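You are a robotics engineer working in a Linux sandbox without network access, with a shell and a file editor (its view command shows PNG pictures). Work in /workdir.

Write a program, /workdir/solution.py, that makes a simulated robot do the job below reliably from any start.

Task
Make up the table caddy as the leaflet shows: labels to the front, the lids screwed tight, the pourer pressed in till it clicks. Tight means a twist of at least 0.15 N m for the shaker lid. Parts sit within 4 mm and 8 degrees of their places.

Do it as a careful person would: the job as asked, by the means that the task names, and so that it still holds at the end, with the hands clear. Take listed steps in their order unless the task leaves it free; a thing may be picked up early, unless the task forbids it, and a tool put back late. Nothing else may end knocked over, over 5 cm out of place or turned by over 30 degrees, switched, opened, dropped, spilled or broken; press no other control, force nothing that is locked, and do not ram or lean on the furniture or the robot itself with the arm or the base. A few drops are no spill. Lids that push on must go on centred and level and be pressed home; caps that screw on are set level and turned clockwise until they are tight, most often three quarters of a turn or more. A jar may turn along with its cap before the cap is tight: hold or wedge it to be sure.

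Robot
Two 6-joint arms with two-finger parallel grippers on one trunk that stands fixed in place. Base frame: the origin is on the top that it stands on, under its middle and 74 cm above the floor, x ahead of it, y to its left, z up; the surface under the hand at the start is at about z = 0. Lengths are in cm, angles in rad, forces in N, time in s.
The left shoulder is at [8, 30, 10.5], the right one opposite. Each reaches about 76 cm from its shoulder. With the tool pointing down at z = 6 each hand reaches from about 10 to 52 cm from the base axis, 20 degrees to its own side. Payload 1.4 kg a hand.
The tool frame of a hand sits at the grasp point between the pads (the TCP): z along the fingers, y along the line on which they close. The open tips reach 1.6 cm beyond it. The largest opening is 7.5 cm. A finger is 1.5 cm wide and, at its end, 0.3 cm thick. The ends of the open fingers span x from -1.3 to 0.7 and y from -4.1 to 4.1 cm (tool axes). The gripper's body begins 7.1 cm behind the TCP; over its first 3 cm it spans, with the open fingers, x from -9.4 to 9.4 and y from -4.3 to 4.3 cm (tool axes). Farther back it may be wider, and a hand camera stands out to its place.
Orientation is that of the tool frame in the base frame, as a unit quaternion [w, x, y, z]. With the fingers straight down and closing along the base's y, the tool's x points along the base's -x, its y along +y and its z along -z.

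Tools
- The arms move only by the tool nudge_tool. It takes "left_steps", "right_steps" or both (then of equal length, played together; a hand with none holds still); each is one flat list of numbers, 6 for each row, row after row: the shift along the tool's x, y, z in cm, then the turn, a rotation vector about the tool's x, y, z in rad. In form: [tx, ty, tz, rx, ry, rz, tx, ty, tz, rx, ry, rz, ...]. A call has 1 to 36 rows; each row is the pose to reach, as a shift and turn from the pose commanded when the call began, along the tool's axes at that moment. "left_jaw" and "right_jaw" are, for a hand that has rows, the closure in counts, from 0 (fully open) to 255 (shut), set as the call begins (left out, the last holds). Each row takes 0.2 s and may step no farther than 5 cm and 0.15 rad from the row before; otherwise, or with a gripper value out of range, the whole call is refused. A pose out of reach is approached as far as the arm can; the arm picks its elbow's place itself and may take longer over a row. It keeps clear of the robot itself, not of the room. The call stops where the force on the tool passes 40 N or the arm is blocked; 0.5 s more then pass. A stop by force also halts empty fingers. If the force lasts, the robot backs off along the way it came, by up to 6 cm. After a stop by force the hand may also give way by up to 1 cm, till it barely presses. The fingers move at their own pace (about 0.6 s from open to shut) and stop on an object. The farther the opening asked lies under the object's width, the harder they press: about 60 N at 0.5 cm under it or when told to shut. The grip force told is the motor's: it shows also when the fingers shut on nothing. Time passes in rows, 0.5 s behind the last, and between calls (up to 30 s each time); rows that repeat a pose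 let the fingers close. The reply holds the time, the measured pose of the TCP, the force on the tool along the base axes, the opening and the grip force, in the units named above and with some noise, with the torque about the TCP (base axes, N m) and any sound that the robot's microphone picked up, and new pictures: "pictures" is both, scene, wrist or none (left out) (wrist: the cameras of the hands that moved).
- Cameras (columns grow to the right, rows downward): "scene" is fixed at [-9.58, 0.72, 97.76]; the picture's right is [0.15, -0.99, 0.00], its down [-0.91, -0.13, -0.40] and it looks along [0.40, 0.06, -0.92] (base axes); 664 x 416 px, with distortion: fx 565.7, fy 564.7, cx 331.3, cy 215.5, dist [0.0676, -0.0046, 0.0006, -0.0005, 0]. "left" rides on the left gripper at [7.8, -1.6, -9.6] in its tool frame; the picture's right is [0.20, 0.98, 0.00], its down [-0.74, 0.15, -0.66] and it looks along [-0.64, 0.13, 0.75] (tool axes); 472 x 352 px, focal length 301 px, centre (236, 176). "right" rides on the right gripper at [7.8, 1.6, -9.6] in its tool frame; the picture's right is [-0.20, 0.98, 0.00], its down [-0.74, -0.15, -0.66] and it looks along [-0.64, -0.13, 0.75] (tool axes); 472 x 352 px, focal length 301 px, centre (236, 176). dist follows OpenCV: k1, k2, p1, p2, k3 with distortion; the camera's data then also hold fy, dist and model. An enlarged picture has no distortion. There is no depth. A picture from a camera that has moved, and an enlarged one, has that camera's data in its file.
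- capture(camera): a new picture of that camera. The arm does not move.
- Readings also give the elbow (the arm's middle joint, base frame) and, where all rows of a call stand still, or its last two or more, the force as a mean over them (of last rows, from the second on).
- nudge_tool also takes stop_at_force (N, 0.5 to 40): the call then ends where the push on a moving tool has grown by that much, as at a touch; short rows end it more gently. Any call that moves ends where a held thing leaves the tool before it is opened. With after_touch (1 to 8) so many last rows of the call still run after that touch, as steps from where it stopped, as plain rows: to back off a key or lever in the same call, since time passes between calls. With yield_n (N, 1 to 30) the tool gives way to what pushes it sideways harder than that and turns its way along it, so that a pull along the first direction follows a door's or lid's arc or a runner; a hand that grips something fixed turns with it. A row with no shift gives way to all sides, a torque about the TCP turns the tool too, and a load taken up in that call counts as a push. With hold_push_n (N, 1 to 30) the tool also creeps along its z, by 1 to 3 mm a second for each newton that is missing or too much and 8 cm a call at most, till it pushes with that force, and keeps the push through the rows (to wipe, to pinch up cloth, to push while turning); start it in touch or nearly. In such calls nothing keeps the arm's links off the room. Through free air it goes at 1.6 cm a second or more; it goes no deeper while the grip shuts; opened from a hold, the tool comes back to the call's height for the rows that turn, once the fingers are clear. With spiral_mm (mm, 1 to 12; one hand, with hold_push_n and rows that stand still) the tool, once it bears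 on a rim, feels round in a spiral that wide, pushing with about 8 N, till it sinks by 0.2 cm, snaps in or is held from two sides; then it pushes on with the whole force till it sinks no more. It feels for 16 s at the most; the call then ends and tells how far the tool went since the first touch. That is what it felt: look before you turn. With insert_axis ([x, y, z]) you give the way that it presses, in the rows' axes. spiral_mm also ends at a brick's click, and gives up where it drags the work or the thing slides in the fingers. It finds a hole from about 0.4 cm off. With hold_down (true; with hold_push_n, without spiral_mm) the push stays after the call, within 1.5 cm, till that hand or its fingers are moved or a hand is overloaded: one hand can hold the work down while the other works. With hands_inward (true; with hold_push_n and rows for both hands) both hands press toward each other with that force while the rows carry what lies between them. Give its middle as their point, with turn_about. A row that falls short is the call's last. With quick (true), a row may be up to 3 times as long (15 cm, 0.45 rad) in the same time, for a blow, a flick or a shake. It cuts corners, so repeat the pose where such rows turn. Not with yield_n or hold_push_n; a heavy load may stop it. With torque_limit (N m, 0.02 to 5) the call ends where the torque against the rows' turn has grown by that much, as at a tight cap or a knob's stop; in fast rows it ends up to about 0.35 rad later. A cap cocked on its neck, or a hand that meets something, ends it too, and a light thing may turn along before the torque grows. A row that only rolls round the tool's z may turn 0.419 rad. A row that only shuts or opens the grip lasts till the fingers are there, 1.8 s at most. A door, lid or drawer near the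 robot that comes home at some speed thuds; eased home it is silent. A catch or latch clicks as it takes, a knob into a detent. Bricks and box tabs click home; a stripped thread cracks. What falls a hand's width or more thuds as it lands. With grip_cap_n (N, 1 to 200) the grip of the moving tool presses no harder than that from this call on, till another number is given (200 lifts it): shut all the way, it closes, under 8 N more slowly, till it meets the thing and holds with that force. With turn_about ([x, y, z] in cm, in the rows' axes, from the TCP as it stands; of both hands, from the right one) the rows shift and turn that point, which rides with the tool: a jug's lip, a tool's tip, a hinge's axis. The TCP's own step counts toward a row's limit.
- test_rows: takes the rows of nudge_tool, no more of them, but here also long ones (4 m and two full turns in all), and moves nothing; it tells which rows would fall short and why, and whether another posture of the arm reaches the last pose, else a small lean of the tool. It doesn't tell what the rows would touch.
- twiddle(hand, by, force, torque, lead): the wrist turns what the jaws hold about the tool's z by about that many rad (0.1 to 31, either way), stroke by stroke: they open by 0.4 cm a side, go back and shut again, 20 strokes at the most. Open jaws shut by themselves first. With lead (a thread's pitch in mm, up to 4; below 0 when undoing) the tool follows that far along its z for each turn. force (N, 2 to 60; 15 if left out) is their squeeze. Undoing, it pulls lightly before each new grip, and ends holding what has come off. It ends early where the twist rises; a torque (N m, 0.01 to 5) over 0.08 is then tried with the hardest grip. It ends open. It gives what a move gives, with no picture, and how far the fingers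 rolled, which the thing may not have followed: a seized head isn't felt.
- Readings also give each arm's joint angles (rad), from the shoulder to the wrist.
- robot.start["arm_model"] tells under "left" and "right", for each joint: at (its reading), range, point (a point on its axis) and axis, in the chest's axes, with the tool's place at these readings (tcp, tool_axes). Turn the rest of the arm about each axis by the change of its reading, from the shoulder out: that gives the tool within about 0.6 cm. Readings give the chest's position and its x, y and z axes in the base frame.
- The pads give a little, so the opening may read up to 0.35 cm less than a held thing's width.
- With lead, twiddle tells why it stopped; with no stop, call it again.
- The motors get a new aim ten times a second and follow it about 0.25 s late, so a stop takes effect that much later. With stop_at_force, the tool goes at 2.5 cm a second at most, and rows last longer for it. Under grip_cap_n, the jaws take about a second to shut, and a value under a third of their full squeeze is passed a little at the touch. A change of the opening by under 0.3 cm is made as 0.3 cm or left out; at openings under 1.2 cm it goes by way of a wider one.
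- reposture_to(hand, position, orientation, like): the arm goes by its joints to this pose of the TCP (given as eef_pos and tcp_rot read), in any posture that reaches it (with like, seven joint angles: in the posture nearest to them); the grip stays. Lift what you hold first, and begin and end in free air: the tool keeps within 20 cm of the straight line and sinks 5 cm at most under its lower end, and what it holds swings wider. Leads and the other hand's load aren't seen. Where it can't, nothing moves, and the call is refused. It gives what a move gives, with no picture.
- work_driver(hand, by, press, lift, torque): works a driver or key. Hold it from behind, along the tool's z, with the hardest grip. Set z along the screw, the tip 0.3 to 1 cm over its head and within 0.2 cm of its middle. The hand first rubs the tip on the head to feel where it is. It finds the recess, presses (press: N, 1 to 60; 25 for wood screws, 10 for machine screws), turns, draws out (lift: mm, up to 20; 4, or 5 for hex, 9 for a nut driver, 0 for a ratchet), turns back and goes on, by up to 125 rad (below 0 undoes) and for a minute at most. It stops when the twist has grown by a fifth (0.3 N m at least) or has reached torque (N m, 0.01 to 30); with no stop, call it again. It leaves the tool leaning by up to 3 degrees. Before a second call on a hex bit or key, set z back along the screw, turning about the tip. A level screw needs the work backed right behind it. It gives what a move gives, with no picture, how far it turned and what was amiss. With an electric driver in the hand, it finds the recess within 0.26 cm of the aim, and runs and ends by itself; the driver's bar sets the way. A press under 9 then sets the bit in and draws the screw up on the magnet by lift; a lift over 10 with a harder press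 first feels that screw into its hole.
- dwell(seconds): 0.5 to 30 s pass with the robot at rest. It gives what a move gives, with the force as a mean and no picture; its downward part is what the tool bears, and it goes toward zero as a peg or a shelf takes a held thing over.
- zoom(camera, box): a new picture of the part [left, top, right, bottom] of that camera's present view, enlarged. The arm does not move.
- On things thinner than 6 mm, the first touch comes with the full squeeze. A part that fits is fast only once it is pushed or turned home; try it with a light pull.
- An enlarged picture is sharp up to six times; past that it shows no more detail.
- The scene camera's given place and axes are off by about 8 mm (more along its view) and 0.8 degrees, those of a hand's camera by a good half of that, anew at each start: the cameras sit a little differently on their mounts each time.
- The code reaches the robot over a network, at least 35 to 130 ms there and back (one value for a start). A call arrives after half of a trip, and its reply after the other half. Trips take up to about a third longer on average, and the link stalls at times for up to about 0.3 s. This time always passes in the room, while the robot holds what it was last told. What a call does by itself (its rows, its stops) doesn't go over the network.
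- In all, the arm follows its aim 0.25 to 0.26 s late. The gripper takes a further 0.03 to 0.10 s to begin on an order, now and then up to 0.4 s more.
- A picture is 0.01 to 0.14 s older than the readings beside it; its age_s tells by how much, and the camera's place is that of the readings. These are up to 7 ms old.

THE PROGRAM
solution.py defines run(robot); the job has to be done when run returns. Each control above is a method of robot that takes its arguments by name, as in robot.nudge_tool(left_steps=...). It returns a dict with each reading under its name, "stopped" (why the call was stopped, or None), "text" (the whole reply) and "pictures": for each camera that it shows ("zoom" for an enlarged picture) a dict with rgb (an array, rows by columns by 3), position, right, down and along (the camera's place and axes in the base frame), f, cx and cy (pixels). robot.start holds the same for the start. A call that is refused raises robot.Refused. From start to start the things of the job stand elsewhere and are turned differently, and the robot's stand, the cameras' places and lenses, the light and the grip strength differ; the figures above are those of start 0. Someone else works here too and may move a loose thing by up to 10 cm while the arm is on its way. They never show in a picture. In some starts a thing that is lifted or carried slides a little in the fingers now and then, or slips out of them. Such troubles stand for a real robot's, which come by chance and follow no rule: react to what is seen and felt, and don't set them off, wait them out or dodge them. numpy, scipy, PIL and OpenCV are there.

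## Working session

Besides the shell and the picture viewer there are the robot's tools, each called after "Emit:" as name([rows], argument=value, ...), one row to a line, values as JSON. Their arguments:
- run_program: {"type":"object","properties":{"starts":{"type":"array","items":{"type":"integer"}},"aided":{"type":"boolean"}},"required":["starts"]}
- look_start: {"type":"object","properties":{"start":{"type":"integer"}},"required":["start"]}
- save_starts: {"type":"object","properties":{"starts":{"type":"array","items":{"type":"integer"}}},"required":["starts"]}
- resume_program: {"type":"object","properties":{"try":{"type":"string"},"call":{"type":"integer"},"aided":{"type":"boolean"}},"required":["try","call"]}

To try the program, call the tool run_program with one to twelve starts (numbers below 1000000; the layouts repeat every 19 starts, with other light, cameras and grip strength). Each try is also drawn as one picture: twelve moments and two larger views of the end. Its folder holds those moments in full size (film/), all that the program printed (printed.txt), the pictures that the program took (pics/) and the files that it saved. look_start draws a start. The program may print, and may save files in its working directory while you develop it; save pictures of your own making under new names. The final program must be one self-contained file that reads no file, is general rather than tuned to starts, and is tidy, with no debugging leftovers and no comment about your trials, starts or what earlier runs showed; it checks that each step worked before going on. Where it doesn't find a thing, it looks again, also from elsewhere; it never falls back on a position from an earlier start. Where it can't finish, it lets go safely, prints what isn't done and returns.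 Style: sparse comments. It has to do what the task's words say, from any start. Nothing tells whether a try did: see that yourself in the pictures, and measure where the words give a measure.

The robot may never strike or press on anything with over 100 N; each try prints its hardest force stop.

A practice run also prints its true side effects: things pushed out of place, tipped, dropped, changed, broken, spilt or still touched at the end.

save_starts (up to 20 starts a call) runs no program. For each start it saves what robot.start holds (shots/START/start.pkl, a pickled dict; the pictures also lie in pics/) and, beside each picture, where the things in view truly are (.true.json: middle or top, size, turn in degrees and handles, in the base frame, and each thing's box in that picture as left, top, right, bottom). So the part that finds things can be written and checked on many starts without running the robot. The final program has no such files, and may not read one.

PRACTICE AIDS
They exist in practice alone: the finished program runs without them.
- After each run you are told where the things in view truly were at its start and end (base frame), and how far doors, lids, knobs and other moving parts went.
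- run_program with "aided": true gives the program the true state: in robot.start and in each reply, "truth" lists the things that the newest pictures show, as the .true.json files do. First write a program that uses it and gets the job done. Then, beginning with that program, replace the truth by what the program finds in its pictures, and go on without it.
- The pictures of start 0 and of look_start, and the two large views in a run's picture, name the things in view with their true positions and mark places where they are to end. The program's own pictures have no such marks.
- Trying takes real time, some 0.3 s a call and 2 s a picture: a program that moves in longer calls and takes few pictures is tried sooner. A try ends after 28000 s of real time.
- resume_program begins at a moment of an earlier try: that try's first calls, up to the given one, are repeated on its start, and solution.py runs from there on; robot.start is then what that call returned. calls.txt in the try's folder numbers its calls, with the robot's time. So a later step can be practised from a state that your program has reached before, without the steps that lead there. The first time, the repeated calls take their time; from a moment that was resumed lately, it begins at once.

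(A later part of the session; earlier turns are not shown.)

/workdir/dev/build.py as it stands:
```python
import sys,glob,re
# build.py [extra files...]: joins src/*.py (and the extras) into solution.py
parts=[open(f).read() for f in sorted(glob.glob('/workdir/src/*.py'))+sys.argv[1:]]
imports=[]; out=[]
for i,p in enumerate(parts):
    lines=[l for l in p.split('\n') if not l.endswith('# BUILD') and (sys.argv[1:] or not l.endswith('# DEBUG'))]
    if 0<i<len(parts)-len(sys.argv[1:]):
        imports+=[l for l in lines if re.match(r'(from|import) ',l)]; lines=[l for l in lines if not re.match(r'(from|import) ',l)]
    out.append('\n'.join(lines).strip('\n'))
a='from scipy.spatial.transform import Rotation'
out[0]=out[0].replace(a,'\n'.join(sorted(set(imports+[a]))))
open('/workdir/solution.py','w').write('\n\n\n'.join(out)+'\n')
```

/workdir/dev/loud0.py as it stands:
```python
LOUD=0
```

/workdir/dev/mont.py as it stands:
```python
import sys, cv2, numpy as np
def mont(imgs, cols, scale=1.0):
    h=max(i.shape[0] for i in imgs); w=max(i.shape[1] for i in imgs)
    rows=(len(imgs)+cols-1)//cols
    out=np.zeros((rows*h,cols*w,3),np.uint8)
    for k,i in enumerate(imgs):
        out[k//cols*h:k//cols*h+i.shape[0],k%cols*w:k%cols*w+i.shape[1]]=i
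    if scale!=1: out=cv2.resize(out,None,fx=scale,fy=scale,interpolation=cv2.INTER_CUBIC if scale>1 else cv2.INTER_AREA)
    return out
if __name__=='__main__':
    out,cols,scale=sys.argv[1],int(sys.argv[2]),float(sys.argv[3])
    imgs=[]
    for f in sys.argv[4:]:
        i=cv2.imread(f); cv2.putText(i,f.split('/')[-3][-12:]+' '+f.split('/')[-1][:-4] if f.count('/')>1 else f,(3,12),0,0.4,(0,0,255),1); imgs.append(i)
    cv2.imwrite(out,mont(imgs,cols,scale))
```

View /workdir/v/a.png

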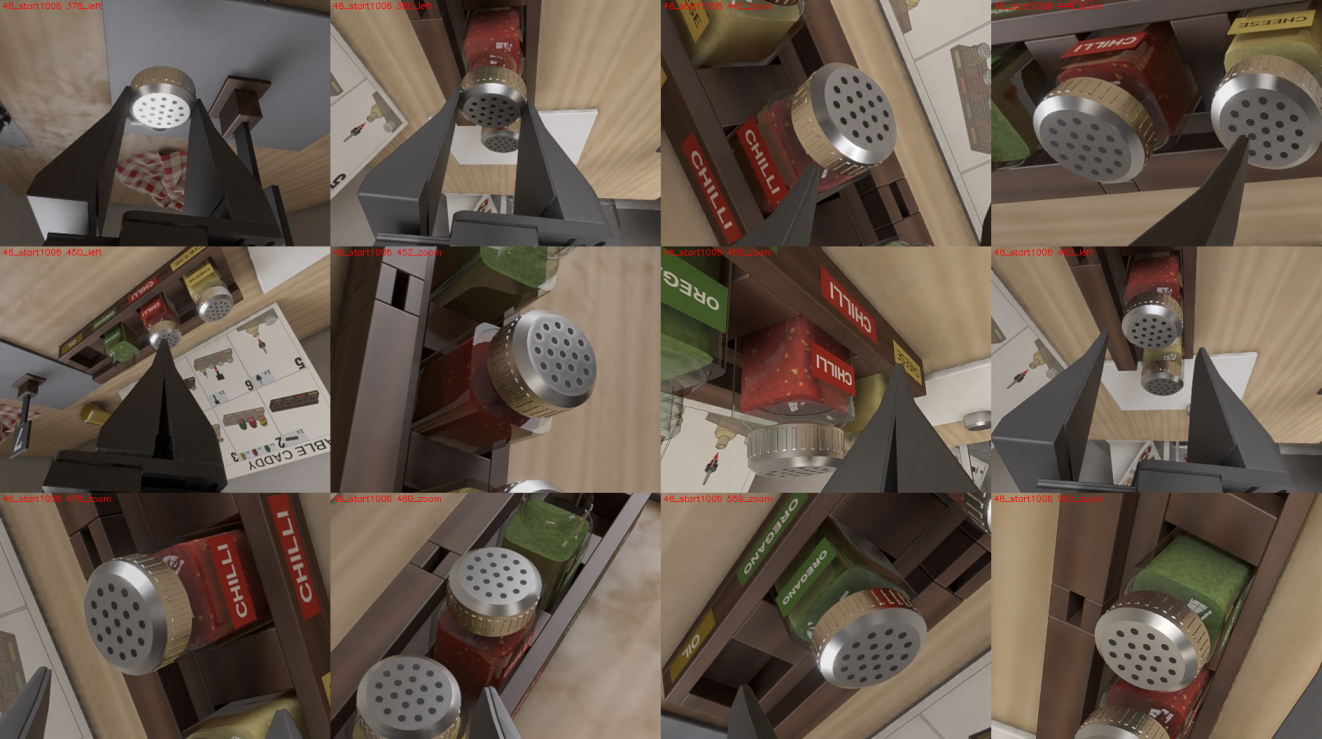

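Emit:
run_program(starts=[1010,1011,1012,1013,1014,1015,1016,1017,1018,1020,1021,1022], aided=false)

```text
start 1010: the program ran to its end; ended at 1720 s after 734 calls; force stops 0; side effects: none; picture: runs/047_start1010/film.png
truly, at the start (base frame, cm): cheese shaker middle [34.8, 29.0, 4.9], turned -148.0 degrees; chilli shaker middle [32.6, 36.9, 4.9], turned -71.0 degrees; oregano shaker middle [31.7, -27.8, 4.9], turned 75.0 degrees; oil cruet middle [41.6, -38.6, 2.3], turned -1.0 degrees; table number sign middle [31.2, -20.0, 8.4], turned -90.0 degrees; shaker lid middle [23.9, 33.6, 1.7], turned -124.0 degrees; shaker lid middle [25.7, 40.2, 1.7], turned -90.0 degrees; shaker lid middle [23.7, -15.5, 1.7], turned -90.0 degrees; oil pourer middle [24.2, -24.5, 4.1], turned -90.0 degrees; white parts board middle [31.7, 36.0, 0.4], turned -90.0 degrees; sign rest middle [31.2, -20.0, 2.6], turned -90.0 degrees; grey parts board middle [31.7, -20.0, 1.1], turned -90.0 degrees; napkin middle [31.2, -47.1, 1.6], its own corners [[35.2, -50.3, 0.1], [30.0, -56.2, 1.6], [20.8, -44.1, 0.1], [41.0, -34.5, 0.0]], 34% lying open; table caddy middle [32.7, 8.0, 2.5], turned -90.0 degrees; caddy leaflet middle [56.7, 4.6, 13.3], turned -90.0 degrees
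truly, at the end (base frame, cm): cheese shaker middle [31.2, 19.6, 5.1], turned -92.0 degrees; chilli shaker middle [31.2, 11.8, 5.1], turned -91.0 degrees; oregano shaker middle [31.3, 4.2, 5.1], turned -90.0 degrees; oil cruet middle [31.4, -3.6, 7.3], turned -90.0 degrees; table number sign middle [36.2, 8.1, 8.1], turned -90.0 degrees; shaker lid middle [31.2, 19.6, 8.9], turned 12.0 degrees; shaker lid middle [31.3, 4.2, 8.9], turned -158.0 degrees; shaker lid middle [31.2, 11.8, 8.9], turned 72.0 degrees; oil pourer middle [31.4, -3.6, 15.4], turned 31.0 degrees; napkin middle [31.4, -46.8, 1.4], its own corners [[35.2, -50.4, 0.1], [30.4, -56.2, 1.6], [20.7, -44.1, 0.1], [41.1, -34.2, 0.2]], 37% lying open; white parts board middle [31.7, 36.0, 0.4], turned -90.0 degrees; sign rest middle [31.2, -20.0, 2.6], turned -90.0 degrees; grey parts board middle [31.8, -20.0, 1.1], turned -90.0 degrees
the caddy is made up

start 1011: the program ran to its end; ended at 1523 s after 626 calls; force stops 0; side effects: none; picture: runs/047_start1011/film.png
truly, at the start (base frame, cm): cheese shaker middle [41.0, 29.7, 4.9], turned 96.0 degrees; chilli shaker middle [34.8, 38.8, 4.9], turned 16.0 degrees; oregano shaker middle [36.4, -26.6, 4.9], turned 52.0 degrees; oil cruet middle [27.9, -13.6, 7.1], turned 173.0 degrees; table number sign middle [28.7, -20.9, 8.4], turned -94.0 degrees; shaker lid middle [26.0, 29.9, 1.7], turned 25.0 degrees; shaker lid middle [25.7, 40.2, 1.7], turned -90.0 degrees; shaker lid middle [19.8, -17.3, 1.7], turned -165.0 degrees; oil pourer middle [21.5, -24.9, 4.1], turned -94.0 degrees; white parts board middle [31.7, 36.0, 0.4], turned -90.0 degrees; sign rest middle [28.8, -20.8, 2.6], turned -94.0 degrees; grey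 parts board middle [29.3, -20.9, 1.1], turned -94.0 degrees; napkin middle [31.2, -47.1, 1.6], its own corners [[35.2, -50.3, 0.1], [30.0, -56.2, 1.6], [20.8, -44.1, 0.1], [41.0, -34.5, 0.1]], 34% lying open; table caddy middle [32.7, 8.0, 2.5], turned -90.0 degrees; caddy leaflet middle [55.9, 3.1, 13.3], turned -86.0 degrees
truly, at the end (base frame, cm): cheese shaker middle [31.2, 19.6, 5.1], turned -91.0 degrees; chilli shaker middle [31.2, 11.8, 5.1], turned -91.0 degrees; oregano shaker middle [31.2, 4.0, 5.1], turned -89.0 degrees; oil cruet middle [31.4, -3.8, 7.3], turned -90.0 degrees; table number sign middle [36.5, 7.9, 8.1], turned -90.0 degrees; shaker lid middle [31.2, 19.6, 8.9], turned 119.0 degrees; shaker lid middle [31.2, 11.8, 8.9], turned -71.0 degrees; shaker lid middle [31.2, 4.0, 8.9], turned -43.0 degrees; oil pourer middle [31.4, -3.8, 15.4], turned -5.0 degrees; napkin middle [31.2, -47.1, 1.6], its own corners [[35.2, -50.3, 0.1], [30.0, -56.2, 1.6], [20.8, -44.1, 0.1], [41.0, -34.5, 0.1]], 34% lying open; white parts board middle [31.7, 36.0, 0.4], turned -90.0 degrees; sign rest middle [28.7, -20.8, 2.6], turned -94.0 degrees; grey parts board middle [29.2, -20.9, 1.1], turned -94.0 degrees
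the caddy is made up

start 1012: the program ran to its end; ended at 1693 s after 745 calls; force stops 0; side effects: none; picture: runs/047_start1012/film.png
truly, at the start (base frame, cm): cheese shaker middle [44.3, 18.2, 4.9], turned 5.0 degrees; chilli shaker middle [42.8, 31.9, 4.9], turned 84.0 degrees; oregano shaker middle [47.8, -21.9, 4.9], turned 103.0 degrees; oil cruet middle [45.6, -30.9, 7.1], turned -15.0 degrees; table number sign middle [36.1, -29.2, 8.4], turned -87.0 degrees; shaker lid middle [30.2, 21.9, 1.7], turned -93.0 degrees; shaker lid middle [31.2, 35.6, 1.6], turned -113.0 degrees; shaker lid middle [28.3, -25.2, 1.7], turned -87.0 degrees; oil pourer middle [29.5, -31.0, 2.0], turned 57.0 degrees; sign rest middle [36.1, -29.2, 2.6], turned -87.0 degrees; grey parts board middle [36.6, -29.2, 1.1], turned -87.0 degrees; white parts board middle [36.4, 25.7, 0.4], turned -93.0 degrees; table caddy middle [37.7, -2.0, 2.5], turned -90.0 degrees; napkin middle [36.2, -57.1, 1.6], its own corners [[40.2, -60.3, 0.1], [35.0, -66.2, 1.6], [25.8, -54.1, 0.1], [46.0, -44.5, 0.1]], 34% lying open; caddy leaflet middle [61.8, -2.2, 13.3], turned -90.0 degrees
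truly, at the end (base frame, cm): cheese shaker middle [36.2, 9.6, 5.1], turned -92.0 degrees; chilli shaker middle [36.2, 1.8, 5.1], turned -90.0 degrees; oregano shaker middle [36.2, -5.8, 5.1], turned -90.0 degrees; oil cruet middle [36.3, -13.7, 7.3], turned -90.0 degrees; table number sign middle [41.4, -1.9, 8.1], turned -90.0 degrees; shaker lid middle [36.2, 9.6, 8.9], turned -106.0 degrees; shaker lid middle [36.1, -5.8, 8.9], turned 162.0 degrees; shaker lid middle [36.2, 1.8, 8.9], turned -77.0 degrees; oil pourer middle [36.3, -13.7, 15.4], turned 159.0 degrees; napkin middle [36.2, -57.1, 1.6], its own corners [[40.2, -60.3, 0.1], [35.0, -66.2, 1.6], [25.8, -54.1, 0.1], [46.0, -44.5, 0.1]], 34% lying open; sign rest middle [36.1, -29.2, 2.6], turned -87.0 degrees; grey parts board middle [36.6, -29.2, 1.1], turned -87.0 degrees; white parts board middle [36.4, 25.7, 0.4], turned -93.0 degrees
the caddy is made up

start 1013: the simulator could not run this start; take another

start 1014: the program ran to its end; ended at 1900 s after 758 calls; force stops 0; side effects: none; picture: runs/047_start1014/film.png
truly, at the start (base frame, cm): cheese shaker middle [38.0, 21.1, 4.9], turned 85.0 degrees; chilli shaker middle [48.2, 33.2, 4.9], turned -173.0 degrees; oregano shaker middle [44.8, -22.6, 4.9], turned -175.0 degrees; oil cruet middle [57.9, -42.3, 2.3], turned -22.0 degrees; table number sign middle [36.6, -30.8, 8.4], turned -93.0 degrees; shaker lid middle [29.9, 21.4, 1.7], turned -94.0 degrees; shaker lid middle [30.4, 29.8, 1.7], turned -94.0 degrees; shaker lid middle [29.4, -25.9, 1.7], turned -93.0 degrees; oil pourer middle [29.4, -35.0, 4.1], turned -93.0 degrees; sign rest middle [36.6, -30.8, 2.6], turned -93.0 degrees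; grey parts board middle [37.1, -30.8, 1.1], turned -93.0 degrees; white parts board middle [36.1, 25.2, 0.4], turned -94.0 degrees; napkin middle [36.2, -57.1, 1.6], its own corners [[40.2, -60.3, 0.1], [35.0, -66.2, 1.6], [25.8, -54.1, 0.1], [46.0, -44.5, 0.1]], 34% lying open; table caddy middle [37.7, -2.0, 2.5], turned -90.0 degrees; caddy leaflet middle [63.0, 2.5, 13.3], turned -90.0 degrees
truly, at the end (base frame, cm): cheese shaker middle [36.3, 9.8, 5.1], turned -91.0 degrees; chilli shaker middle [36.3, 2.0, 5.1], turned -90.0 degrees; oregano shaker middle [36.4, -6.0, 5.1], turned -91.0 degrees; oil cruet middle [36.4, -13.7, 7.3], turned -90.0 degrees; table number sign middle [41.5, -2.0, 8.1], turned -90.0 degrees; shaker lid middle [36.3, 9.8, 8.9], turned 28.0 degrees; shaker lid middle [36.3, 2.0, 8.9], turned -10.0 degrees; shaker lid middle [36.4, -6.0, 8.9], turned -4.0 degrees; oil pourer middle [36.4, -13.7, 15.4], turned -152.0 degrees; napkin middle [36.2, -57.1, 1.6], its own corners [[40.2, -60.3, 0.1], [35.0, -66.2, 1.6], [25.8, -54.1, 0.1], [46.0, -44.5, 0.1]], 34% lying open; grey parts board middle [37.1, -30.8, 1.1], turned -93.0 degrees; white parts board middle [36.1, 25.2, 0.4], turned -94.0 degrees
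setback: the right arm was stopped on its way: stopped in row 5 (right hand): the held thing left the tool; the commanded pose is now the measured one
the caddy is made up

start 1015: the program ran to its end; ended at 1610 s after 666 calls; force stops 0; side effects: none; picture: runs/047_start1015/film.png
truly, at the start (base frame, cm): cheese shaker middle [40.9, 29.7, 4.9], turned -36.0 degrees; chilli shaker middle [41.6, 41.7, 4.9], turned 47.0 degrees; oregano shaker middle [38.7, -12.3, 4.9], turned -107.0 degrees; oil cruet middle [41.4, -26.8, 7.1], turned 155.0 degrees; table number sign middle [31.8, -19.4, 8.4], turned -90.0 degrees; shaker lid middle [32.3, 32.0, 1.7], turned 134.0 degrees; shaker lid middle [30.7, 40.2, 1.7], turned -90.0 degrees; shaker lid middle [25.0, -13.8, 1.7], turned -77.0 degrees; oil pourer middle [24.8, -23.9, 4.1], turned -90.0 degrees; white parts board middle [36.7, 36.0, 0.4], turned -90.0 degrees; sign rest middle [31.8, -19.4, 2.6], turned -90.0 degrees; grey parts board middle [32.3, -19.4, 1.1], turned -90.0 degrees; napkin middle [36.2, -47.1, 1.6], its own corners [[40.2, -50.3, 0.1], [35.0, -56.2, 1.6], [25.8, -44.1, 0.1], [46.0, -34.5, 0.1]], 34% lying open; table caddy middle [37.7, 8.0, 2.5], turned -90.0 degrees; caddy leaflet middle [57.1, 1.6, 13.3], turned -90.0 degrees
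truly, at the end (base frame, cm): cheese shaker middle [36.2, 19.6, 5.1], turned -92.0 degrees; chilli shaker middle [36.2, 12.0, 5.1], turned -91.0 degrees; oregano shaker middle [36.1, 4.0, 5.1], turned -91.0 degrees; oil cruet middle [36.1, -3.6, 7.3], turned -91.0 degrees; table number sign middle [41.4, 7.9, 8.1], turned -90.0 degrees; shaker lid middle [36.2, 19.6, 8.9], turned -120.0 degrees; shaker lid middle [36.1, 4.0, 8.9], turned -29.0 degrees; shaker lid middle [36.2, 12.0, 8.9], turned 96.0 degrees; oil pourer middle [36.1, -3.6, 15.4], turned -136.0 degrees; napkin middle [36.2, -47.1, 1.6], its own corners [[40.2, -50.3, 0.1], [35.0, -56.2, 1.6], [25.8, -44.1, 0.1], [46.0, -34.5, 0.1]], 34% lying open; white parts board middle [36.7, 36.0, 0.4], turned -90.0 degrees; sign rest middle [31.8, -19.4, 2.6], turned -90.0 degrees; grey parts board middle [32.3, -19.4, 1.1], turned -90.0 degrees
the caddy is made up

start 1016: the program ran to its end; ended at 1634 s after 709 calls; force stops 0; side effects: none; picture: runs/047_start1016/film.png
truly, at the start (base frame, cm): cheese shaker middle [40.8, 27.6, 4.9], turned -71.0 degrees; chilli shaker middle [55.7, 39.5, 2.3], turned 67.0 degrees; oregano shaker middle [46.4, -15.8, 4.9], turned -94.0 degrees; oil cruet middle [37.8, -12.4, 7.1], turned -149.0 degrees; table number sign middle [36.2, -20.0, 8.4], turned -90.0 degrees; shaker lid middle [30.0, 43.2, 1.7], turned 47.0 degrees; shaker lid middle [28.0, -13.4, 1.7], turned 52.0 degrees; oil pourer middle [29.2, -24.5, 4.1], turned -90.0 degrees; white parts board middle [36.7, 36.0, 0.4], turned -90.0 degrees; sign rest middle [36.2, -20.0, 2.6], turned -90.0 degrees; grey parts board middle [36.7, -20.0, 1.1], turned -90.0 degrees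; napkin middle [36.2, -47.1, 1.6], its own corners [[40.2, -50.3, 0.1], [35.0, -56.2, 1.6], [25.8, -44.1, 0.1], [46.0, -34.5, 0.1]], 34% lying open; table caddy middle [37.7, 8.0, 2.5], turned -90.0 degrees; caddy leaflet middle [62.5, 8.4, 13.3], turned -91.0 degrees
truly, at the end (base frame, cm): cheese shaker middle [36.2, 19.8, 5.1], turned -91.0 degrees; chilli shaker middle [36.2, 11.8, 5.1], turned -90.0 degrees; oregano shaker middle [36.2, 4.2, 5.1], turned -91.0 degrees; oil cruet middle [36.3, -3.7, 7.3], turned -90.0 degrees; table number sign middle [41.5, 8.1, 8.1], turned -90.0 degrees; shaker lid middle [36.2, 19.8, 8.9], turned -11.0 degrees; shaker lid middle [36.2, 4.2, 8.9], turned 42.0 degrees; shaker lid middle [36.2, 11.8, 8.9], turned -151.0 degrees; oil pourer middle [36.3, -3.7, 15.4], turned -150.0 degrees; napkin middle [36.2, -47.1, 1.6], its own corners [[40.2, -50.3, 0.1], [35.0, -56.2, 1.6], [25.8, -44.1, 0.1], [46.0, -34.5, 0.1]], 34% lying open; white parts board middle [36.7, 36.0, 0.4], turned -90.0 degrees; sign rest middle [36.2, -20.0, 2.6], turned -90.0 degrees; grey parts board middle [36.8, -20.0, 1.1], turned -90.0 degrees
the caddy is made up

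start 1017: the program ran to its end; ended at 1530 s after 638 calls; force stops 0; side effects: none; picture: runs/047_start1017/film.png
truly, at the start (base frame, cm): cheese shaker middle [37.8, 25.3, 4.9], turned 87.0 degrees; chilli shaker middle [42.2, 46.1, 2.3], turned 29.0 degrees; oregano shaker middle [45.7, -24.4, 4.9], turned 177.0 degrees; oil cruet middle [38.7, -32.4, 7.1], turned 136.0 degrees; table number sign middle [32.9, -24.8, 8.4], turned -85.0 degrees; shaker lid middle [29.0, 24.4, 1.7], turned -173.0 degrees; shaker lid middle [31.0, 31.2, 1.7], turned 14.0 degrees; shaker lid middle [25.6, -18.9, 1.7], turned -112.0 degrees; oil pourer middle [26.4, -30.0, 4.1], turned -85.0 degrees; white parts board middle [36.7, 31.0, 0.4], turned -90.0 degrees; sign rest middle [32.9, -24.8, 2.6], turned -85.0 degrees; grey parts board middle [33.4, -24.8, 1.1], turned -85.0 degrees; table caddy middle [37.7, 3.0, 2.5], turned -90.0 degrees; caddy leaflet middle [62.0, 8.7, 13.3], turned -89.0 degrees; napkin middle [36.2, -52.1, 1.6], its own corners [[40.2, -55.3, 0.1], [35.0, -61.2, 1.6], [25.8, -49.1, 0.1], [46.0, -39.5, 0.1]], 34% lying open
truly, at the end (base frame, cm): cheese shaker middle [36.2, 14.8, 5.1], turned -91.0 degrees; chilli shaker middle [36.4, 7.0, 5.1], turned -91.0 degrees; oregano shaker middle [36.2, -0.9, 5.1], turned -90.0 degrees; oil cruet middle [36.2, -8.8, 7.3], turned -90.0 degrees; table number sign middle [41.3, 2.9, 8.1], turned -90.0 degrees; shaker lid middle [36.2, 14.8, 8.9], turned -28.0 degrees; shaker lid middle [36.4, 7.0, 8.9], turned 164.0 degrees; shaker lid middle [36.2, -0.9, 8.9], turned -55.0 degrees; napkin middle [36.2, -52.1, 1.6], its own corners [[40.2, -55.3, 0.1], [35.0, -61.2, 1.6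], [25.8, -49.1, 0.1], [46.0, -39.5, 0.1]], 34% lying open; sign rest middle [32.9, -24.8, 2.6], turned -85.0 degrees; white parts board middle [36.7, 31.0, 0.4], turned -90.0 degrees; grey parts board middle [33.4, -24.8, 1.1], turned -85.0 degrees
setback: row 1 steps farther than a row can; nothing moved
setback: the right arm was stopped on its way: out of reach
the caddy is made up

start 1018: the program ran to its end; ended at 1536 s after 670 calls; force stops 0; side effects: none; picture: runs/047_start1018/film.png
truly, at the start (base frame, cm): cheese shaker middle [41.2, 22.3, 4.9], turned -177.0 degrees; chilli shaker middle [40.1, 36.4, 4.7], turned 141.0 degrees; oregano shaker middle [46.3, -23.0, 4.9], turned -22.0 degrees; oil cruet middle [36.1, -50.0, 2.4], turned -77.0 degrees; table number sign middle [35.7, -30.1, 8.4], turned -88.0 degrees; shaker lid middle [31.8, 21.5, 1.7], turned -123.0 degrees; shaker lid middle [30.7, 30.2, 1.7], turned -90.0 degrees; shaker lid middle [28.1, -25.9, 1.7], turned -88.0 degrees; oil pourer middle [28.9, -34.8, 4.1], turned -88.0 degrees; sign rest middle [35.7, -30.1, 2.6], turned -88.0 degrees; white parts board middle [36.7, 26.0, 0.4], turned -90.0 degrees; grey parts board middle [36.2, -30.0, 1.1], turned -88.0 degrees; table caddy middle [37.7, -2.0, 2.5], turned -90.0 degrees; napkin middle [36.1, -57.5, 1.4], its own corners [[40.2, -60.4, 0.1], [35.0, -66.6, 1.7], [25.7, -54.1, 0.1], [46.0, -44.4, 0.1]], 35% lying open; caddy leaflet middle [62.2, -4.9, 13.3], turned -90.0 degrees
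truly, at the end (base frame, cm): chilli shaker middle [36.2, 1.9, 5.1], turned -91.0 degrees; oregano shaker middle [36.4, -6.0, 5.1], turned -91.0 degrees; oil cruet middle [36.2, -13.7, 7.3], turned -90.0 degrees; table number sign middle [41.5, -1.9, 8.1], turned -90.0 degrees; shaker lid middle [36.2, 1.9, 8.9], turned -67.0 degrees; shaker lid middle [36.4, -6.0, 8.9], turned -60.0 degrees; oil pourer middle [36.2, -13.7, 15.4], turned 33.0 degrees; napkin middle [36.1, -57.4, 1.5], its own corners [[40.2, -60.4, 0.1], [35.0, -66.6, 1.7], [25.6, -54.1, 0.1], [46.0, -44.4, 0.1]], 35% lying open; sign rest middle [35.6, -30.1, 2.6], turned -88.0 degrees; grey parts board middle [36.2, -30.0, 1.1], turned -88.0 degrees; white parts board middle [36.7, 26.0, 0.4], turned -90.0 degrees
the caddy is made up

start 1020: the program ran to its end; ended at 1704 s after 717 calls; force stops 0; side effects: none; picture: runs/047_start1020/film.png
truly, at the start (base frame, cm): cheese shaker middle [47.4, 42.0, 4.9], turned -7.0 degrees; chilli shaker middle [43.3, 54.9, 4.9], turned -113.0 degrees; oregano shaker middle [49.6, 2.1, 2.3], turned -89.0 degrees; oil cruet middle [30.7, -18.8, 7.1], turned -10.0 degrees; table number sign middle [32.6, -10.4, 8.4], turned -98.0 degrees; shaker lid middle [30.7, 41.8, 1.7], turned -90.0 degrees; shaker lid middle [30.7, 50.2, 1.7], turned -90.0 degrees; shaker lid middle [26.6, -4.4, 1.7], turned 116.0 degrees; oil pourer middle [23.4, -12.4, 2.0], turned -21.0 degrees; napkin middle [36.2, -37.1, 1.6], its own corners [[40.2, -40.3, 0.1], [35.0, -46.2, 1.6], [25.8, -34.1, 0.1], [46.0, -24.5, 0.1]], 34% lying open; white parts board middle [36.7, 46.0, 0.4], turned -90.0 degrees; sign rest middle [32.6, -10.4, 2.6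], turned -98.0 degrees; grey parts board middle [33.1, -10.4, 1.1], turned -98.0 degrees; table caddy middle [37.7, 18.0, 2.5], turned -90.0 degrees
truly, at the end (base frame, cm): cheese shaker middle [36.4, 29.6, 5.1], turned -91.0 degrees; chilli shaker middle [36.4, 21.8, 5.1], turned -91.0 degrees; oregano shaker middle [36.2, 14.2, 5.1], turned -90.0 degrees; oil cruet middle [36.4, 6.2, 7.3], turned -90.0 degrees; table number sign middle [41.5, 18.1, 8.1], turned -90.0 degrees; shaker lid middle [36.4, 29.6, 8.9], turned 72.0 degrees; shaker lid middle [36.2, 14.2, 8.9], turned 56.0 degrees; shaker lid middle [36.4, 21.8, 8.9], turned 18.0 degrees; oil pourer middle [36.4, 6.2, 15.4], turned -146.0 degrees; napkin middle [36.2, -37.1, 1.6], its own corners [[40.2, -40.3, 0.1], [35.0, -46.2, 1.6], [25.8, -34.1, 0.1], [46.0, -24.5, 0.1]], 34% lying open; white parts board middle [36.7, 46.0, 0.4], turned -90.0 degrees; table caddy middle [37.7, 18.0, 2.5], turned -90.0 degrees
the caddy is made up

start 1021: the program ran to its end; ended at 1643 s after 751 calls; force stops 0; side effects: none; picture: runs/047_start1021/film.png
truly, at the start (base frame, cm): cheese shaker middle [48.2, 44.3, 4.9], turned 115.0 degrees; chilli shaker middle [40.1, 50.7, 4.9], turned 140.0 degrees; oregano shaker middle [43.1, -2.3, 4.9], turned -54.0 degrees; oil cruet middle [40.7, -17.8, 7.1], turned -68.0 degrees; table number sign middle [36.2, -10.0, 8.4], turned -90.0 degrees; shaker lid middle [30.7, 41.8, 1.7], turned -90.0 degrees; shaker lid middle [30.7, 50.2, 1.7], turned -90.0 degrees; shaker lid middle [28.7, -5.5, 1.7], turned -90.0 degrees; oil pourer middle [29.2, -14.5, 4.1], turned -90.0 degrees; napkin middle [36.2, -37.1, 1.6], its own corners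 [[40.2, -40.3, 0.1], [35.0, -46.2, 1.6], [25.8, -34.1, 0.1], [46.0, -24.5, 0.1]], 34% lying open; sign rest middle [36.2, -10.0, 2.6], turned -90.0 degrees; grey parts board middle [36.7, -10.0, 1.1], turned -90.0 degrees; white parts board middle [36.7, 46.0, 0.4], turned -90.0 degrees; table caddy middle [37.7, 18.0, 2.5], turned -90.0 degrees
truly, at the end (base frame, cm): cheese shaker middle [36.3, 29.7, 5.1], turned -91.0 degrees; chilli shaker middle [36.3, 21.9, 5.1], turned -92.0 degrees; oregano shaker middle [36.2, 14.1, 5.1], turned -92.0 degrees; oil cruet middle [36.3, 6.3, 7.3], turned -91.0 degrees; table number sign middle [41.4, 18.1, 8.1], turned -90.0 degrees; shaker lid middle [36.3, 29.7, 8.9], turned 37.0 degrees; shaker lid middle [36.2, 14.1, 8.9], turned -20.0 degrees; shaker lid middle [36.3, 21.9, 8.9], turned 174.0 degrees; oil pourer middle [36.3, 6.3, 15.4], turned -32.0 degrees; napkin middle [36.2, -37.1, 1.6], its own corners [[40.2, -40.3, 0.1], [35.0, -46.2, 1.6], [25.8, -34.1, 0.1], [46.0, -24.5, 0.1]], 34% lying open; white parts board middle [36.7, 46.0, 0.4], turned -90.0 degrees
the caddy is made up

start 1022: the program ran to its end; ended at 1626 s after 667 calls; force stops 0; side effects: none; picture: runs/047_start1022/film.png
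truly, at the start (base frame, cm): cheese shaker middle [45.6, 8.0, 4.9], turned -20.0 degrees; chilli shaker middle [38.6, 12.7, 4.9], turned 62.0 degrees; oregano shaker middle [42.8, -30.6, 4.6], turned 90.0 degrees; oil cruet middle [38.6, -48.1, 7.1], turned -81.0 degrees; table number sign middle [32.1, -41.1, 8.4], turned -91.0 degrees; shaker lid middle [26.6, 8.7, 1.7], turned 81.0 degrees; shaker lid middle [30.1, 21.1, 1.7], turned -97.0 degrees; shaker lid middle [24.7, -36.5, 1.7], turned -91.0 degrees; oil pourer middle [23.3, -42.0, 2.0], turned -79.0 degrees; white parts board middle [35.5, 16.2, 0.4], turned -97.0 degrees; sign rest middle [32.1, -41.1, 2.6], turned -91.0 degrees; grey parts board middle [32.6, -41.2, 1.1], turned -91.0 degrees; napkin middle [36.2, -67.1, 1.6], its own corners [[40.2, -70.3, 0.1], [35.0, -76.2, 1.6], [25.8, -64.1, 0.1], [46.0, -54.5, 0.1]], 34% lying open; table caddy middle [37.7, -12.0, 2.5], turned -90.0 degrees; caddy leaflet middle [62.8, -9.4, 13.3], turned -92.0 degrees
truly, at the end (base frame, cm): cheese shaker middle [36.3, -0.4, 5.1], turned -91.0 degrees; chilli shaker middle [36.4, -8.2, 5.1], turned -90.0 degrees; oregano shaker middle [36.4, -15.9, 5.1], turned -91.0 degrees; oil cruet middle [36.3, -23.6, 7.3], turned -90.0 degrees; table number sign middle [41.5, -11.9, 8.1], turned -90.0 degrees; shaker lid middle [36.3, -0.4, 8.9], turned 110.0 degrees; shaker lid middle [36.4, -8.2, 8.9], turned -15.0 degrees; shaker lid middle [36.4, -15.9, 8.9], turned 1.0 degrees; oil pourer middle [36.3, -23.6, 15.4], turned 124.0 degrees; sign rest middle [32.1, -41.1, 2.6], turned -91.0 degrees; grey parts board middle [32.6, -41.2, 1.1], turned -91.0 degrees; napkin middle [36.2, -67.1, 1.6], its own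 corners [[40.2, -70.3, 0.1], [35.0, -76.2, 1.6], [25.8, -64.1, 0.1], [46.0, -54.5, 0.1]], 34% lying open; white parts board middle [35.5, 16.2, 0.4], turned -97.0 degrees
setback: the lid is no longer where it was
the caddy is made up
```

View /workdir/v/a.png

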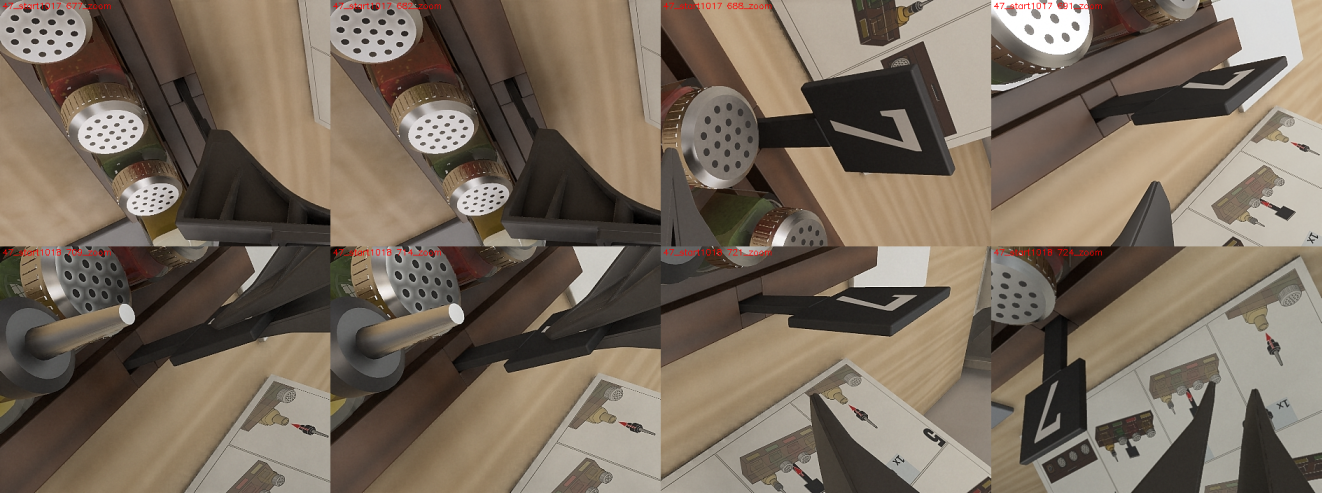

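```bash
cd /workdir && python dev/mont.py v/a.png 5 0.55 $(ls runs/047_start1017/pics/*.png | sort -t/ -k4 -n | tail -19 | head -15) $(ls runs/047_start1018/pics/*.png | sort -t/ -k4 -n | tail -9 | head -5); python - <<'E'
import cv2,numpy as np
a=[cv2.imread(f'/workdir/runs/047_start{s}/film.png')[600:,:640] for s in (1017,1018)]
cv2.imwrite('/workdir/v/b.png',np.hstack(a))
E
```

```text
(no output)
```

View /workdir/v/a.png

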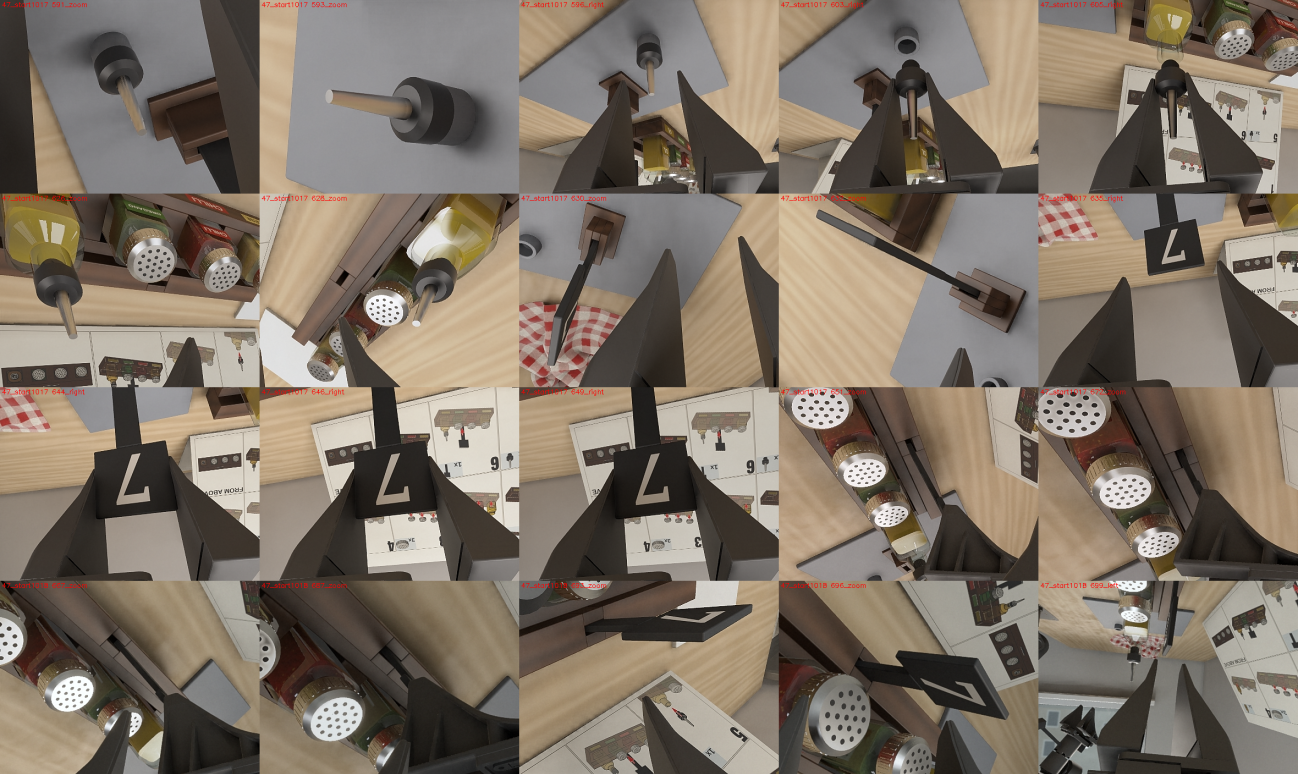

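View /workdir/v/b.png

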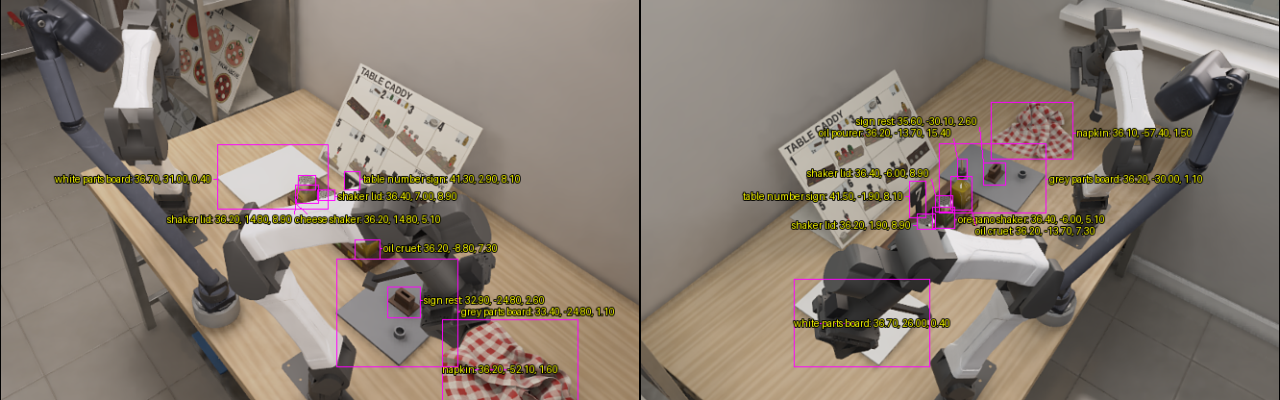

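```bash
cd /workdir && grep -vE "^[0-9]+ [0-9.]+ s (nudge_tool|capture|zoom)$" runs/047_start1017/calls.txt; sed -n 163,282p src/e_arm.py
```

```text
                            cost[i, j] = cost[j, i] = np.inf
                            break
                else:
                    return list(Q[way[1:]])
        return None

    # ------------------------------------------------------------ moving

    def send(self, aims, jaw=None, **options):
        """Plays one call's rows and keeps track of the pose that is commanded after it."""
        rows = {self.side + "_steps": untwist(inv(self.aim) @ np.array(aims)).ravel().tolist()}
        if jaw is not None:
            rows[self.side + "_jaw"] = int(np.clip(round(255 * (1 - jaw / FULL_OPENING)), 0, 255))
        before = self.q
        self.note(self.robot.nudge_tool(**rows, **options))
        self.way = np.clip(self.way + (self.q - before) / 0.004, -1, 1)
        far, turned = apart(self.read, aims[-1])
        short = any(key.startswith(self.side + " hand out of reach") for key in self.reply)
        stopped = self.reply["stopped"] or ("out of reach" if short else None)
        self.aim = self.read if stopped else aims[-1]
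        return stopped or ("blocked" if far > 4 or turned > 0.25 else None)

    def anchor(self):
        """Commands the aim outright, since rows only ever add to the last command."""
        place, turn = self.aim[:3, 3].tolist(), np.roll(Rotation.from_matrix(self.aim[:3, :3]).as_quat(), 1).tolist()
        with contextlib.suppress(self.robot.Refused):
            self.note(self.robot.reposture_to(hand=self.side, position=place, orientation=turn,
                                              like=self.reply[self.side + "_joint angles"]))

    def play(self, Q, **options):
        """Runs through joint angles, a row each; tells why it stopped early, if it did."""
        if not np.isfinite(Q).all():
            raise Trouble(f"out of the {self.side} arm's reach")
        aims = self.foot @ forward(Q - self.droop(Q))[0]
        for part in np.array_split(aims, (len(aims) + 35) // 36):
            stopped = self.send(part, **options)
            if stopped:
                return stopped
        return None

    def balk(self, T, why):
        """Gives the trouble to raise, and notes the tool pose that didn't work out, so that others are preferred."""
        if not (self.held and self.emptied()):
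            self.balked.append(T)
        return Trouble(why)

    def aimed(self):
        q = backward(inv(self.foot) @ self.aim)
        return q + self.droop(q)

    def travel(self, goal):
        if not np.isfinite(goal).all():
            raise Trouble(f"out of the {self.side} arm's reach")
        corners = self.route(goal)
        if corners is None:
            raise self.balk(self.tool(goal), f"no free way for the {self.side} arm")
        step, turn = (2.0, 0.09) if self.held else (3.5, 0.13)
        corners = [self.aimed()] + corners
        Q = np.concatenate([self.trace(a, b, step, turn)[1:] for a, b in zip(corners, corners[1:])])
        Q = np.r_[[corners[0]] * 2, Q, [goal] * 2]
        stopped = self.play((Q[:-2] + Q[1:-1] + Q[2:]) / 3)
        self.way = np.where(np.abs(goal - corners[-2]) > 0.01, np.sign(goal - corners[-2]), self.way)
        if stopped:
            raise self.balk(self.tool(goal), f"the {self.side} arm was stopped on its way: {stopped}")
        far, turned = apart(self.tool(), self.tool(goal))
        if far > 0.85 or turned > (0.06 if self.held else 0.035):
            say(" lag", self.q - goal, far, turned)  # DEBUG
            self.anchor()

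    def line(self, A, B, step=1.0, turn=0.08):
        far, turned = apart(A, B)
        t = np.linspace(0, 1, int(max(far / step, turned / turn)) + 2)[1:]
        T = between(A, B, t)
        T[:, :3, 3] = A[:3, 3] + np.outer(t, B[:3, 3] - A[:3, 3])
        return self.solve(T)

    def glide(self, T, step=1.0, **options):
        """Moves the tool straight to a pose."""
        Q = self.line(self.tool(self.aimed()), T, step)
        if not (room_to_limits(Q) > -0.04).all():
            raise Trouble(f"out of the {self.side} arm's reach")
        return self.play(np.r_[Q, Q[-1:]], **options)

    def settle(self, T, near=0.05, tries=10, strain=0.03):
        """Creeps through the joints' friction till the tool is at T; gives how far off it ends."""
        plain = self.solve(T)
        for _ in range(tries):
            far, turned = apart(self.tool(), T)
            if far < near and turned < near / 8:
                break
            miss = self.solve(T, self.way) - self.q
            turning_back = (miss * self.way < 0) & (np.abs(miss) > 0.0008)
            aim = self.aimed() + miss + 0.002 * np.sign(miss) * turning_back
            if self.play(self.trace(self.aimed(), np.clip(aim, plain - strain, plain + strain), 1.0, 0.1)):
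                break
        return apart(self.tool(), T)[0]

    def relax(self):
        self.play(self.trace(self.aimed(), self.q, 1.0, 0.1))

    def jaws(self, opening):
        self.send([self.aim] * 4, opening)

    def emptied(self):
        return self.opening < min(0.5 * self.clasp, 0.2)

    def withdraw(self, distance):
        """Draws the hand back along its fingers, as far as it can go."""
        T = self.tool(self.aimed())
        Q = self.line(T, T @ shift(-distance * UP), 0.7)
        Q = Q[np.cumprod(room_to_limits(Q) > -0.02) > 0]
        if len(Q):
            self.play(np.r_[Q, Q[-1:]])

    def rise(self, height=26.0):
        Q = np.r_[[self.aimed()], self.retreat(self.aimed(), UP, np.arange(1.5, height - self.aim[2, 3], 1.5))]
        if len(Q) > 1:
            self.play(np.concatenate([self.trace(a, b, 2.0, 0.1)[1:] for a, b in zip(Q, Q[1:])]))

    def park(self):
```

```bash
cd /workdir && python dev/build.py dev/loud0.py dev/harness.py && OMP_NUM_THREADS=1 python -c "import solution"
```

```text
(no output)
```

Emit:
run_program(starts=[1017,1006], aided=true)

```text
start 1017: the program ran to its end; ended at 1566 s after 709 calls; force stops 0; side effects: none; picture: runs/048_start1017/film.png
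truly, at the start (base frame, cm): cheese shaker middle [37.8, 25.3, 4.9], turned 87.0 degrees; chilli shaker middle [42.2, 46.1, 2.3], turned 29.0 degrees; oregano shaker middle [45.7, -24.4, 4.9], turned 177.0 degrees; oil cruet middle [38.7, -32.4, 7.1], turned 136.0 degrees; table number sign middle [32.9, -24.8, 8.4], turned -85.0 degrees; shaker lid middle [29.0, 24.4, 1.7], turned -173.0 degrees; shaker lid middle [31.0, 31.2, 1.7], turned 14.0 degrees; shaker lid middle [25.6, -18.9, 1.7], turned -112.0 degrees; oil pourer middle [26.4, -30.0, 4.1], turned -85.0 degrees; white parts board middle [36.7, 31.0, 0.4], turned -90.0 degrees; sign rest middle [32.9, -24.8, 2.6], turned -85.0 degrees; grey parts board middle [33.4, -24.8, 1.1], turned -85.0 degrees; table caddy middle [37.7, 3.0, 2.5], turned -90.0 degrees; caddy leaflet middle [62.0, 8.7, 13.3], turned -89.0 degrees; napkin middle [36.2, -52.1, 1.6], its own corners [[40.2, -55.3, 0.1], [35.0, -61.2, 1.6], [25.8, -49.1, 0.1], [46.0, -39.5, 0.1]], 34% lying open
truly, at the end (base frame, cm): cheese shaker middle [36.2, 14.6, 5.1], turned -90.0 degrees; chilli shaker middle [36.2, 6.9, 5.1], turned -91.0 degrees; oregano shaker middle [36.2, -1.0, 5.1], turned -91.0 degrees; oil cruet middle [36.3, -8.8, 7.3], turned -90.0 degrees; table number sign middle [41.4, 3.0, 8.1], turned -90.0 degrees; shaker lid middle [36.2, 14.6, 8.9], turned -26.0 degrees; shaker lid middle [36.2, 6.9, 8.9], turned 152.0 degrees; shaker lid middle [36.2, -1.0, 8.9], turned -14.0 degrees; oil pourer middle [36.3, -8.8, 15.4], turned -27.0 degrees; napkin middle [36.2, -52.1, 1.6], its own corners [[40.2, -55.3, 0.1], [35.0, -61.2, 1.6], [25.8, -49.1, 0.1], [46.0, -39.5, 0.1]], 34% lying open; sign rest middle [32.9,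 -24.8, 2.6], turned -85.0 degrees; white parts board middle [36.7, 31.0, 0.4], turned -90.0 degrees; grey parts board middle [33.4, -24.8, 1.1], turned -85.0 degrees
setback: out of the left arm's reach
the caddy is made up
calls 710 cpu 215 MB 335

start 1006: the program ran to its end; ended at 2034 s after 877 calls; force stops 0; side effects: none; picture: runs/048_start1006/film.png
truly, at the start (base frame, cm): cheese shaker middle [48.5, 27.8, 4.9], turned -111.0 degrees; chilli shaker middle [40.8, 46.5, 4.7], turned -42.0 degrees; oregano shaker middle [42.2, -13.5, 4.9], turned 33.0 degrees; oil cruet middle [57.1, -23.2, 3.0], turned 89.0 degrees; table number sign middle [34.6, -20.2, 8.4], turned -88.0 degrees; shaker lid middle [30.2, 31.4, 1.7], turned -88.0 degrees; shaker lid middle [31.5, 43.5, 1.7], turned -147.0 degrees; shaker lid middle [27.0, -16.0, 1.7], turned -88.0 degrees; oil pourer middle [26.5, -23.1, 2.0], turned -80.0 degrees; sign rest middle [34.6, -20.2, 2.6], turned -88.0 degrees; grey parts board middle [35.1, -20.2, 1.1], turned -88.0 degrees; white parts board middle [36.0, 35.9, 0.4], turned -88.0 degrees; napkin middle [36.2, -47.1, 1.6], its own corners [[40.2, -50.3, 0.1], [35.0, -56.2, 1.6], [25.8, -44.1, 0.1], [46.0, -34.5, 0.1]], 34% lying open; table caddy middle [37.7, 8.0, 2.5], turned -90.0 degrees; caddy leaflet middle [63.2, 8.0, 13.3], turned -90.0 degrees
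truly, at the end (base frame, cm): chilli shaker middle [36.3, 11.8, 5.1], turned -91.0 degrees; oregano shaker middle [36.2, 4.1, 5.1], turned -92.0 degrees; oil cruet middle [36.4, -3.8, 7.3], turned -91.0 degrees; table number sign middle [41.3, 8.0, 8.1], turned -91.0 degrees; shaker lid middle [36.2, 4.1, 8.9], turned -155.0 degrees; shaker lid middle [36.3, 11.8, 8.9], turned 87.0 degrees; oil pourer middle [36.4, -3.8, 15.4], turned -151.0 degrees; napkin middle [36.2, -47.1, 1.6], its own corners [[40.2, -50.3, 0.1], [35.0, -56.2, 1.6], [25.8, -44.1, 0.1], [46.0, -34.5, 0.1]], 34% lying open; white parts board middle [36.0, 35.9, 0.4], turned -88.0 degrees; sign rest middle [34.6, -20.1, 2.6], turned -88.0 degrees; grey parts board middle [35.2, -20.2, 1.1], turned -88.0 degrees
setback: the cheese is no longer where it was
setback: the left arm was stopped on its way: stopped in row 4 (left hand): the held thing left the tool; the commanded pose is now the measured one
setback: the oil could not be brought over its place
setback: the oil has slid from its hold
the caddy is made up
calls 878 cpu 325 MB 438
```

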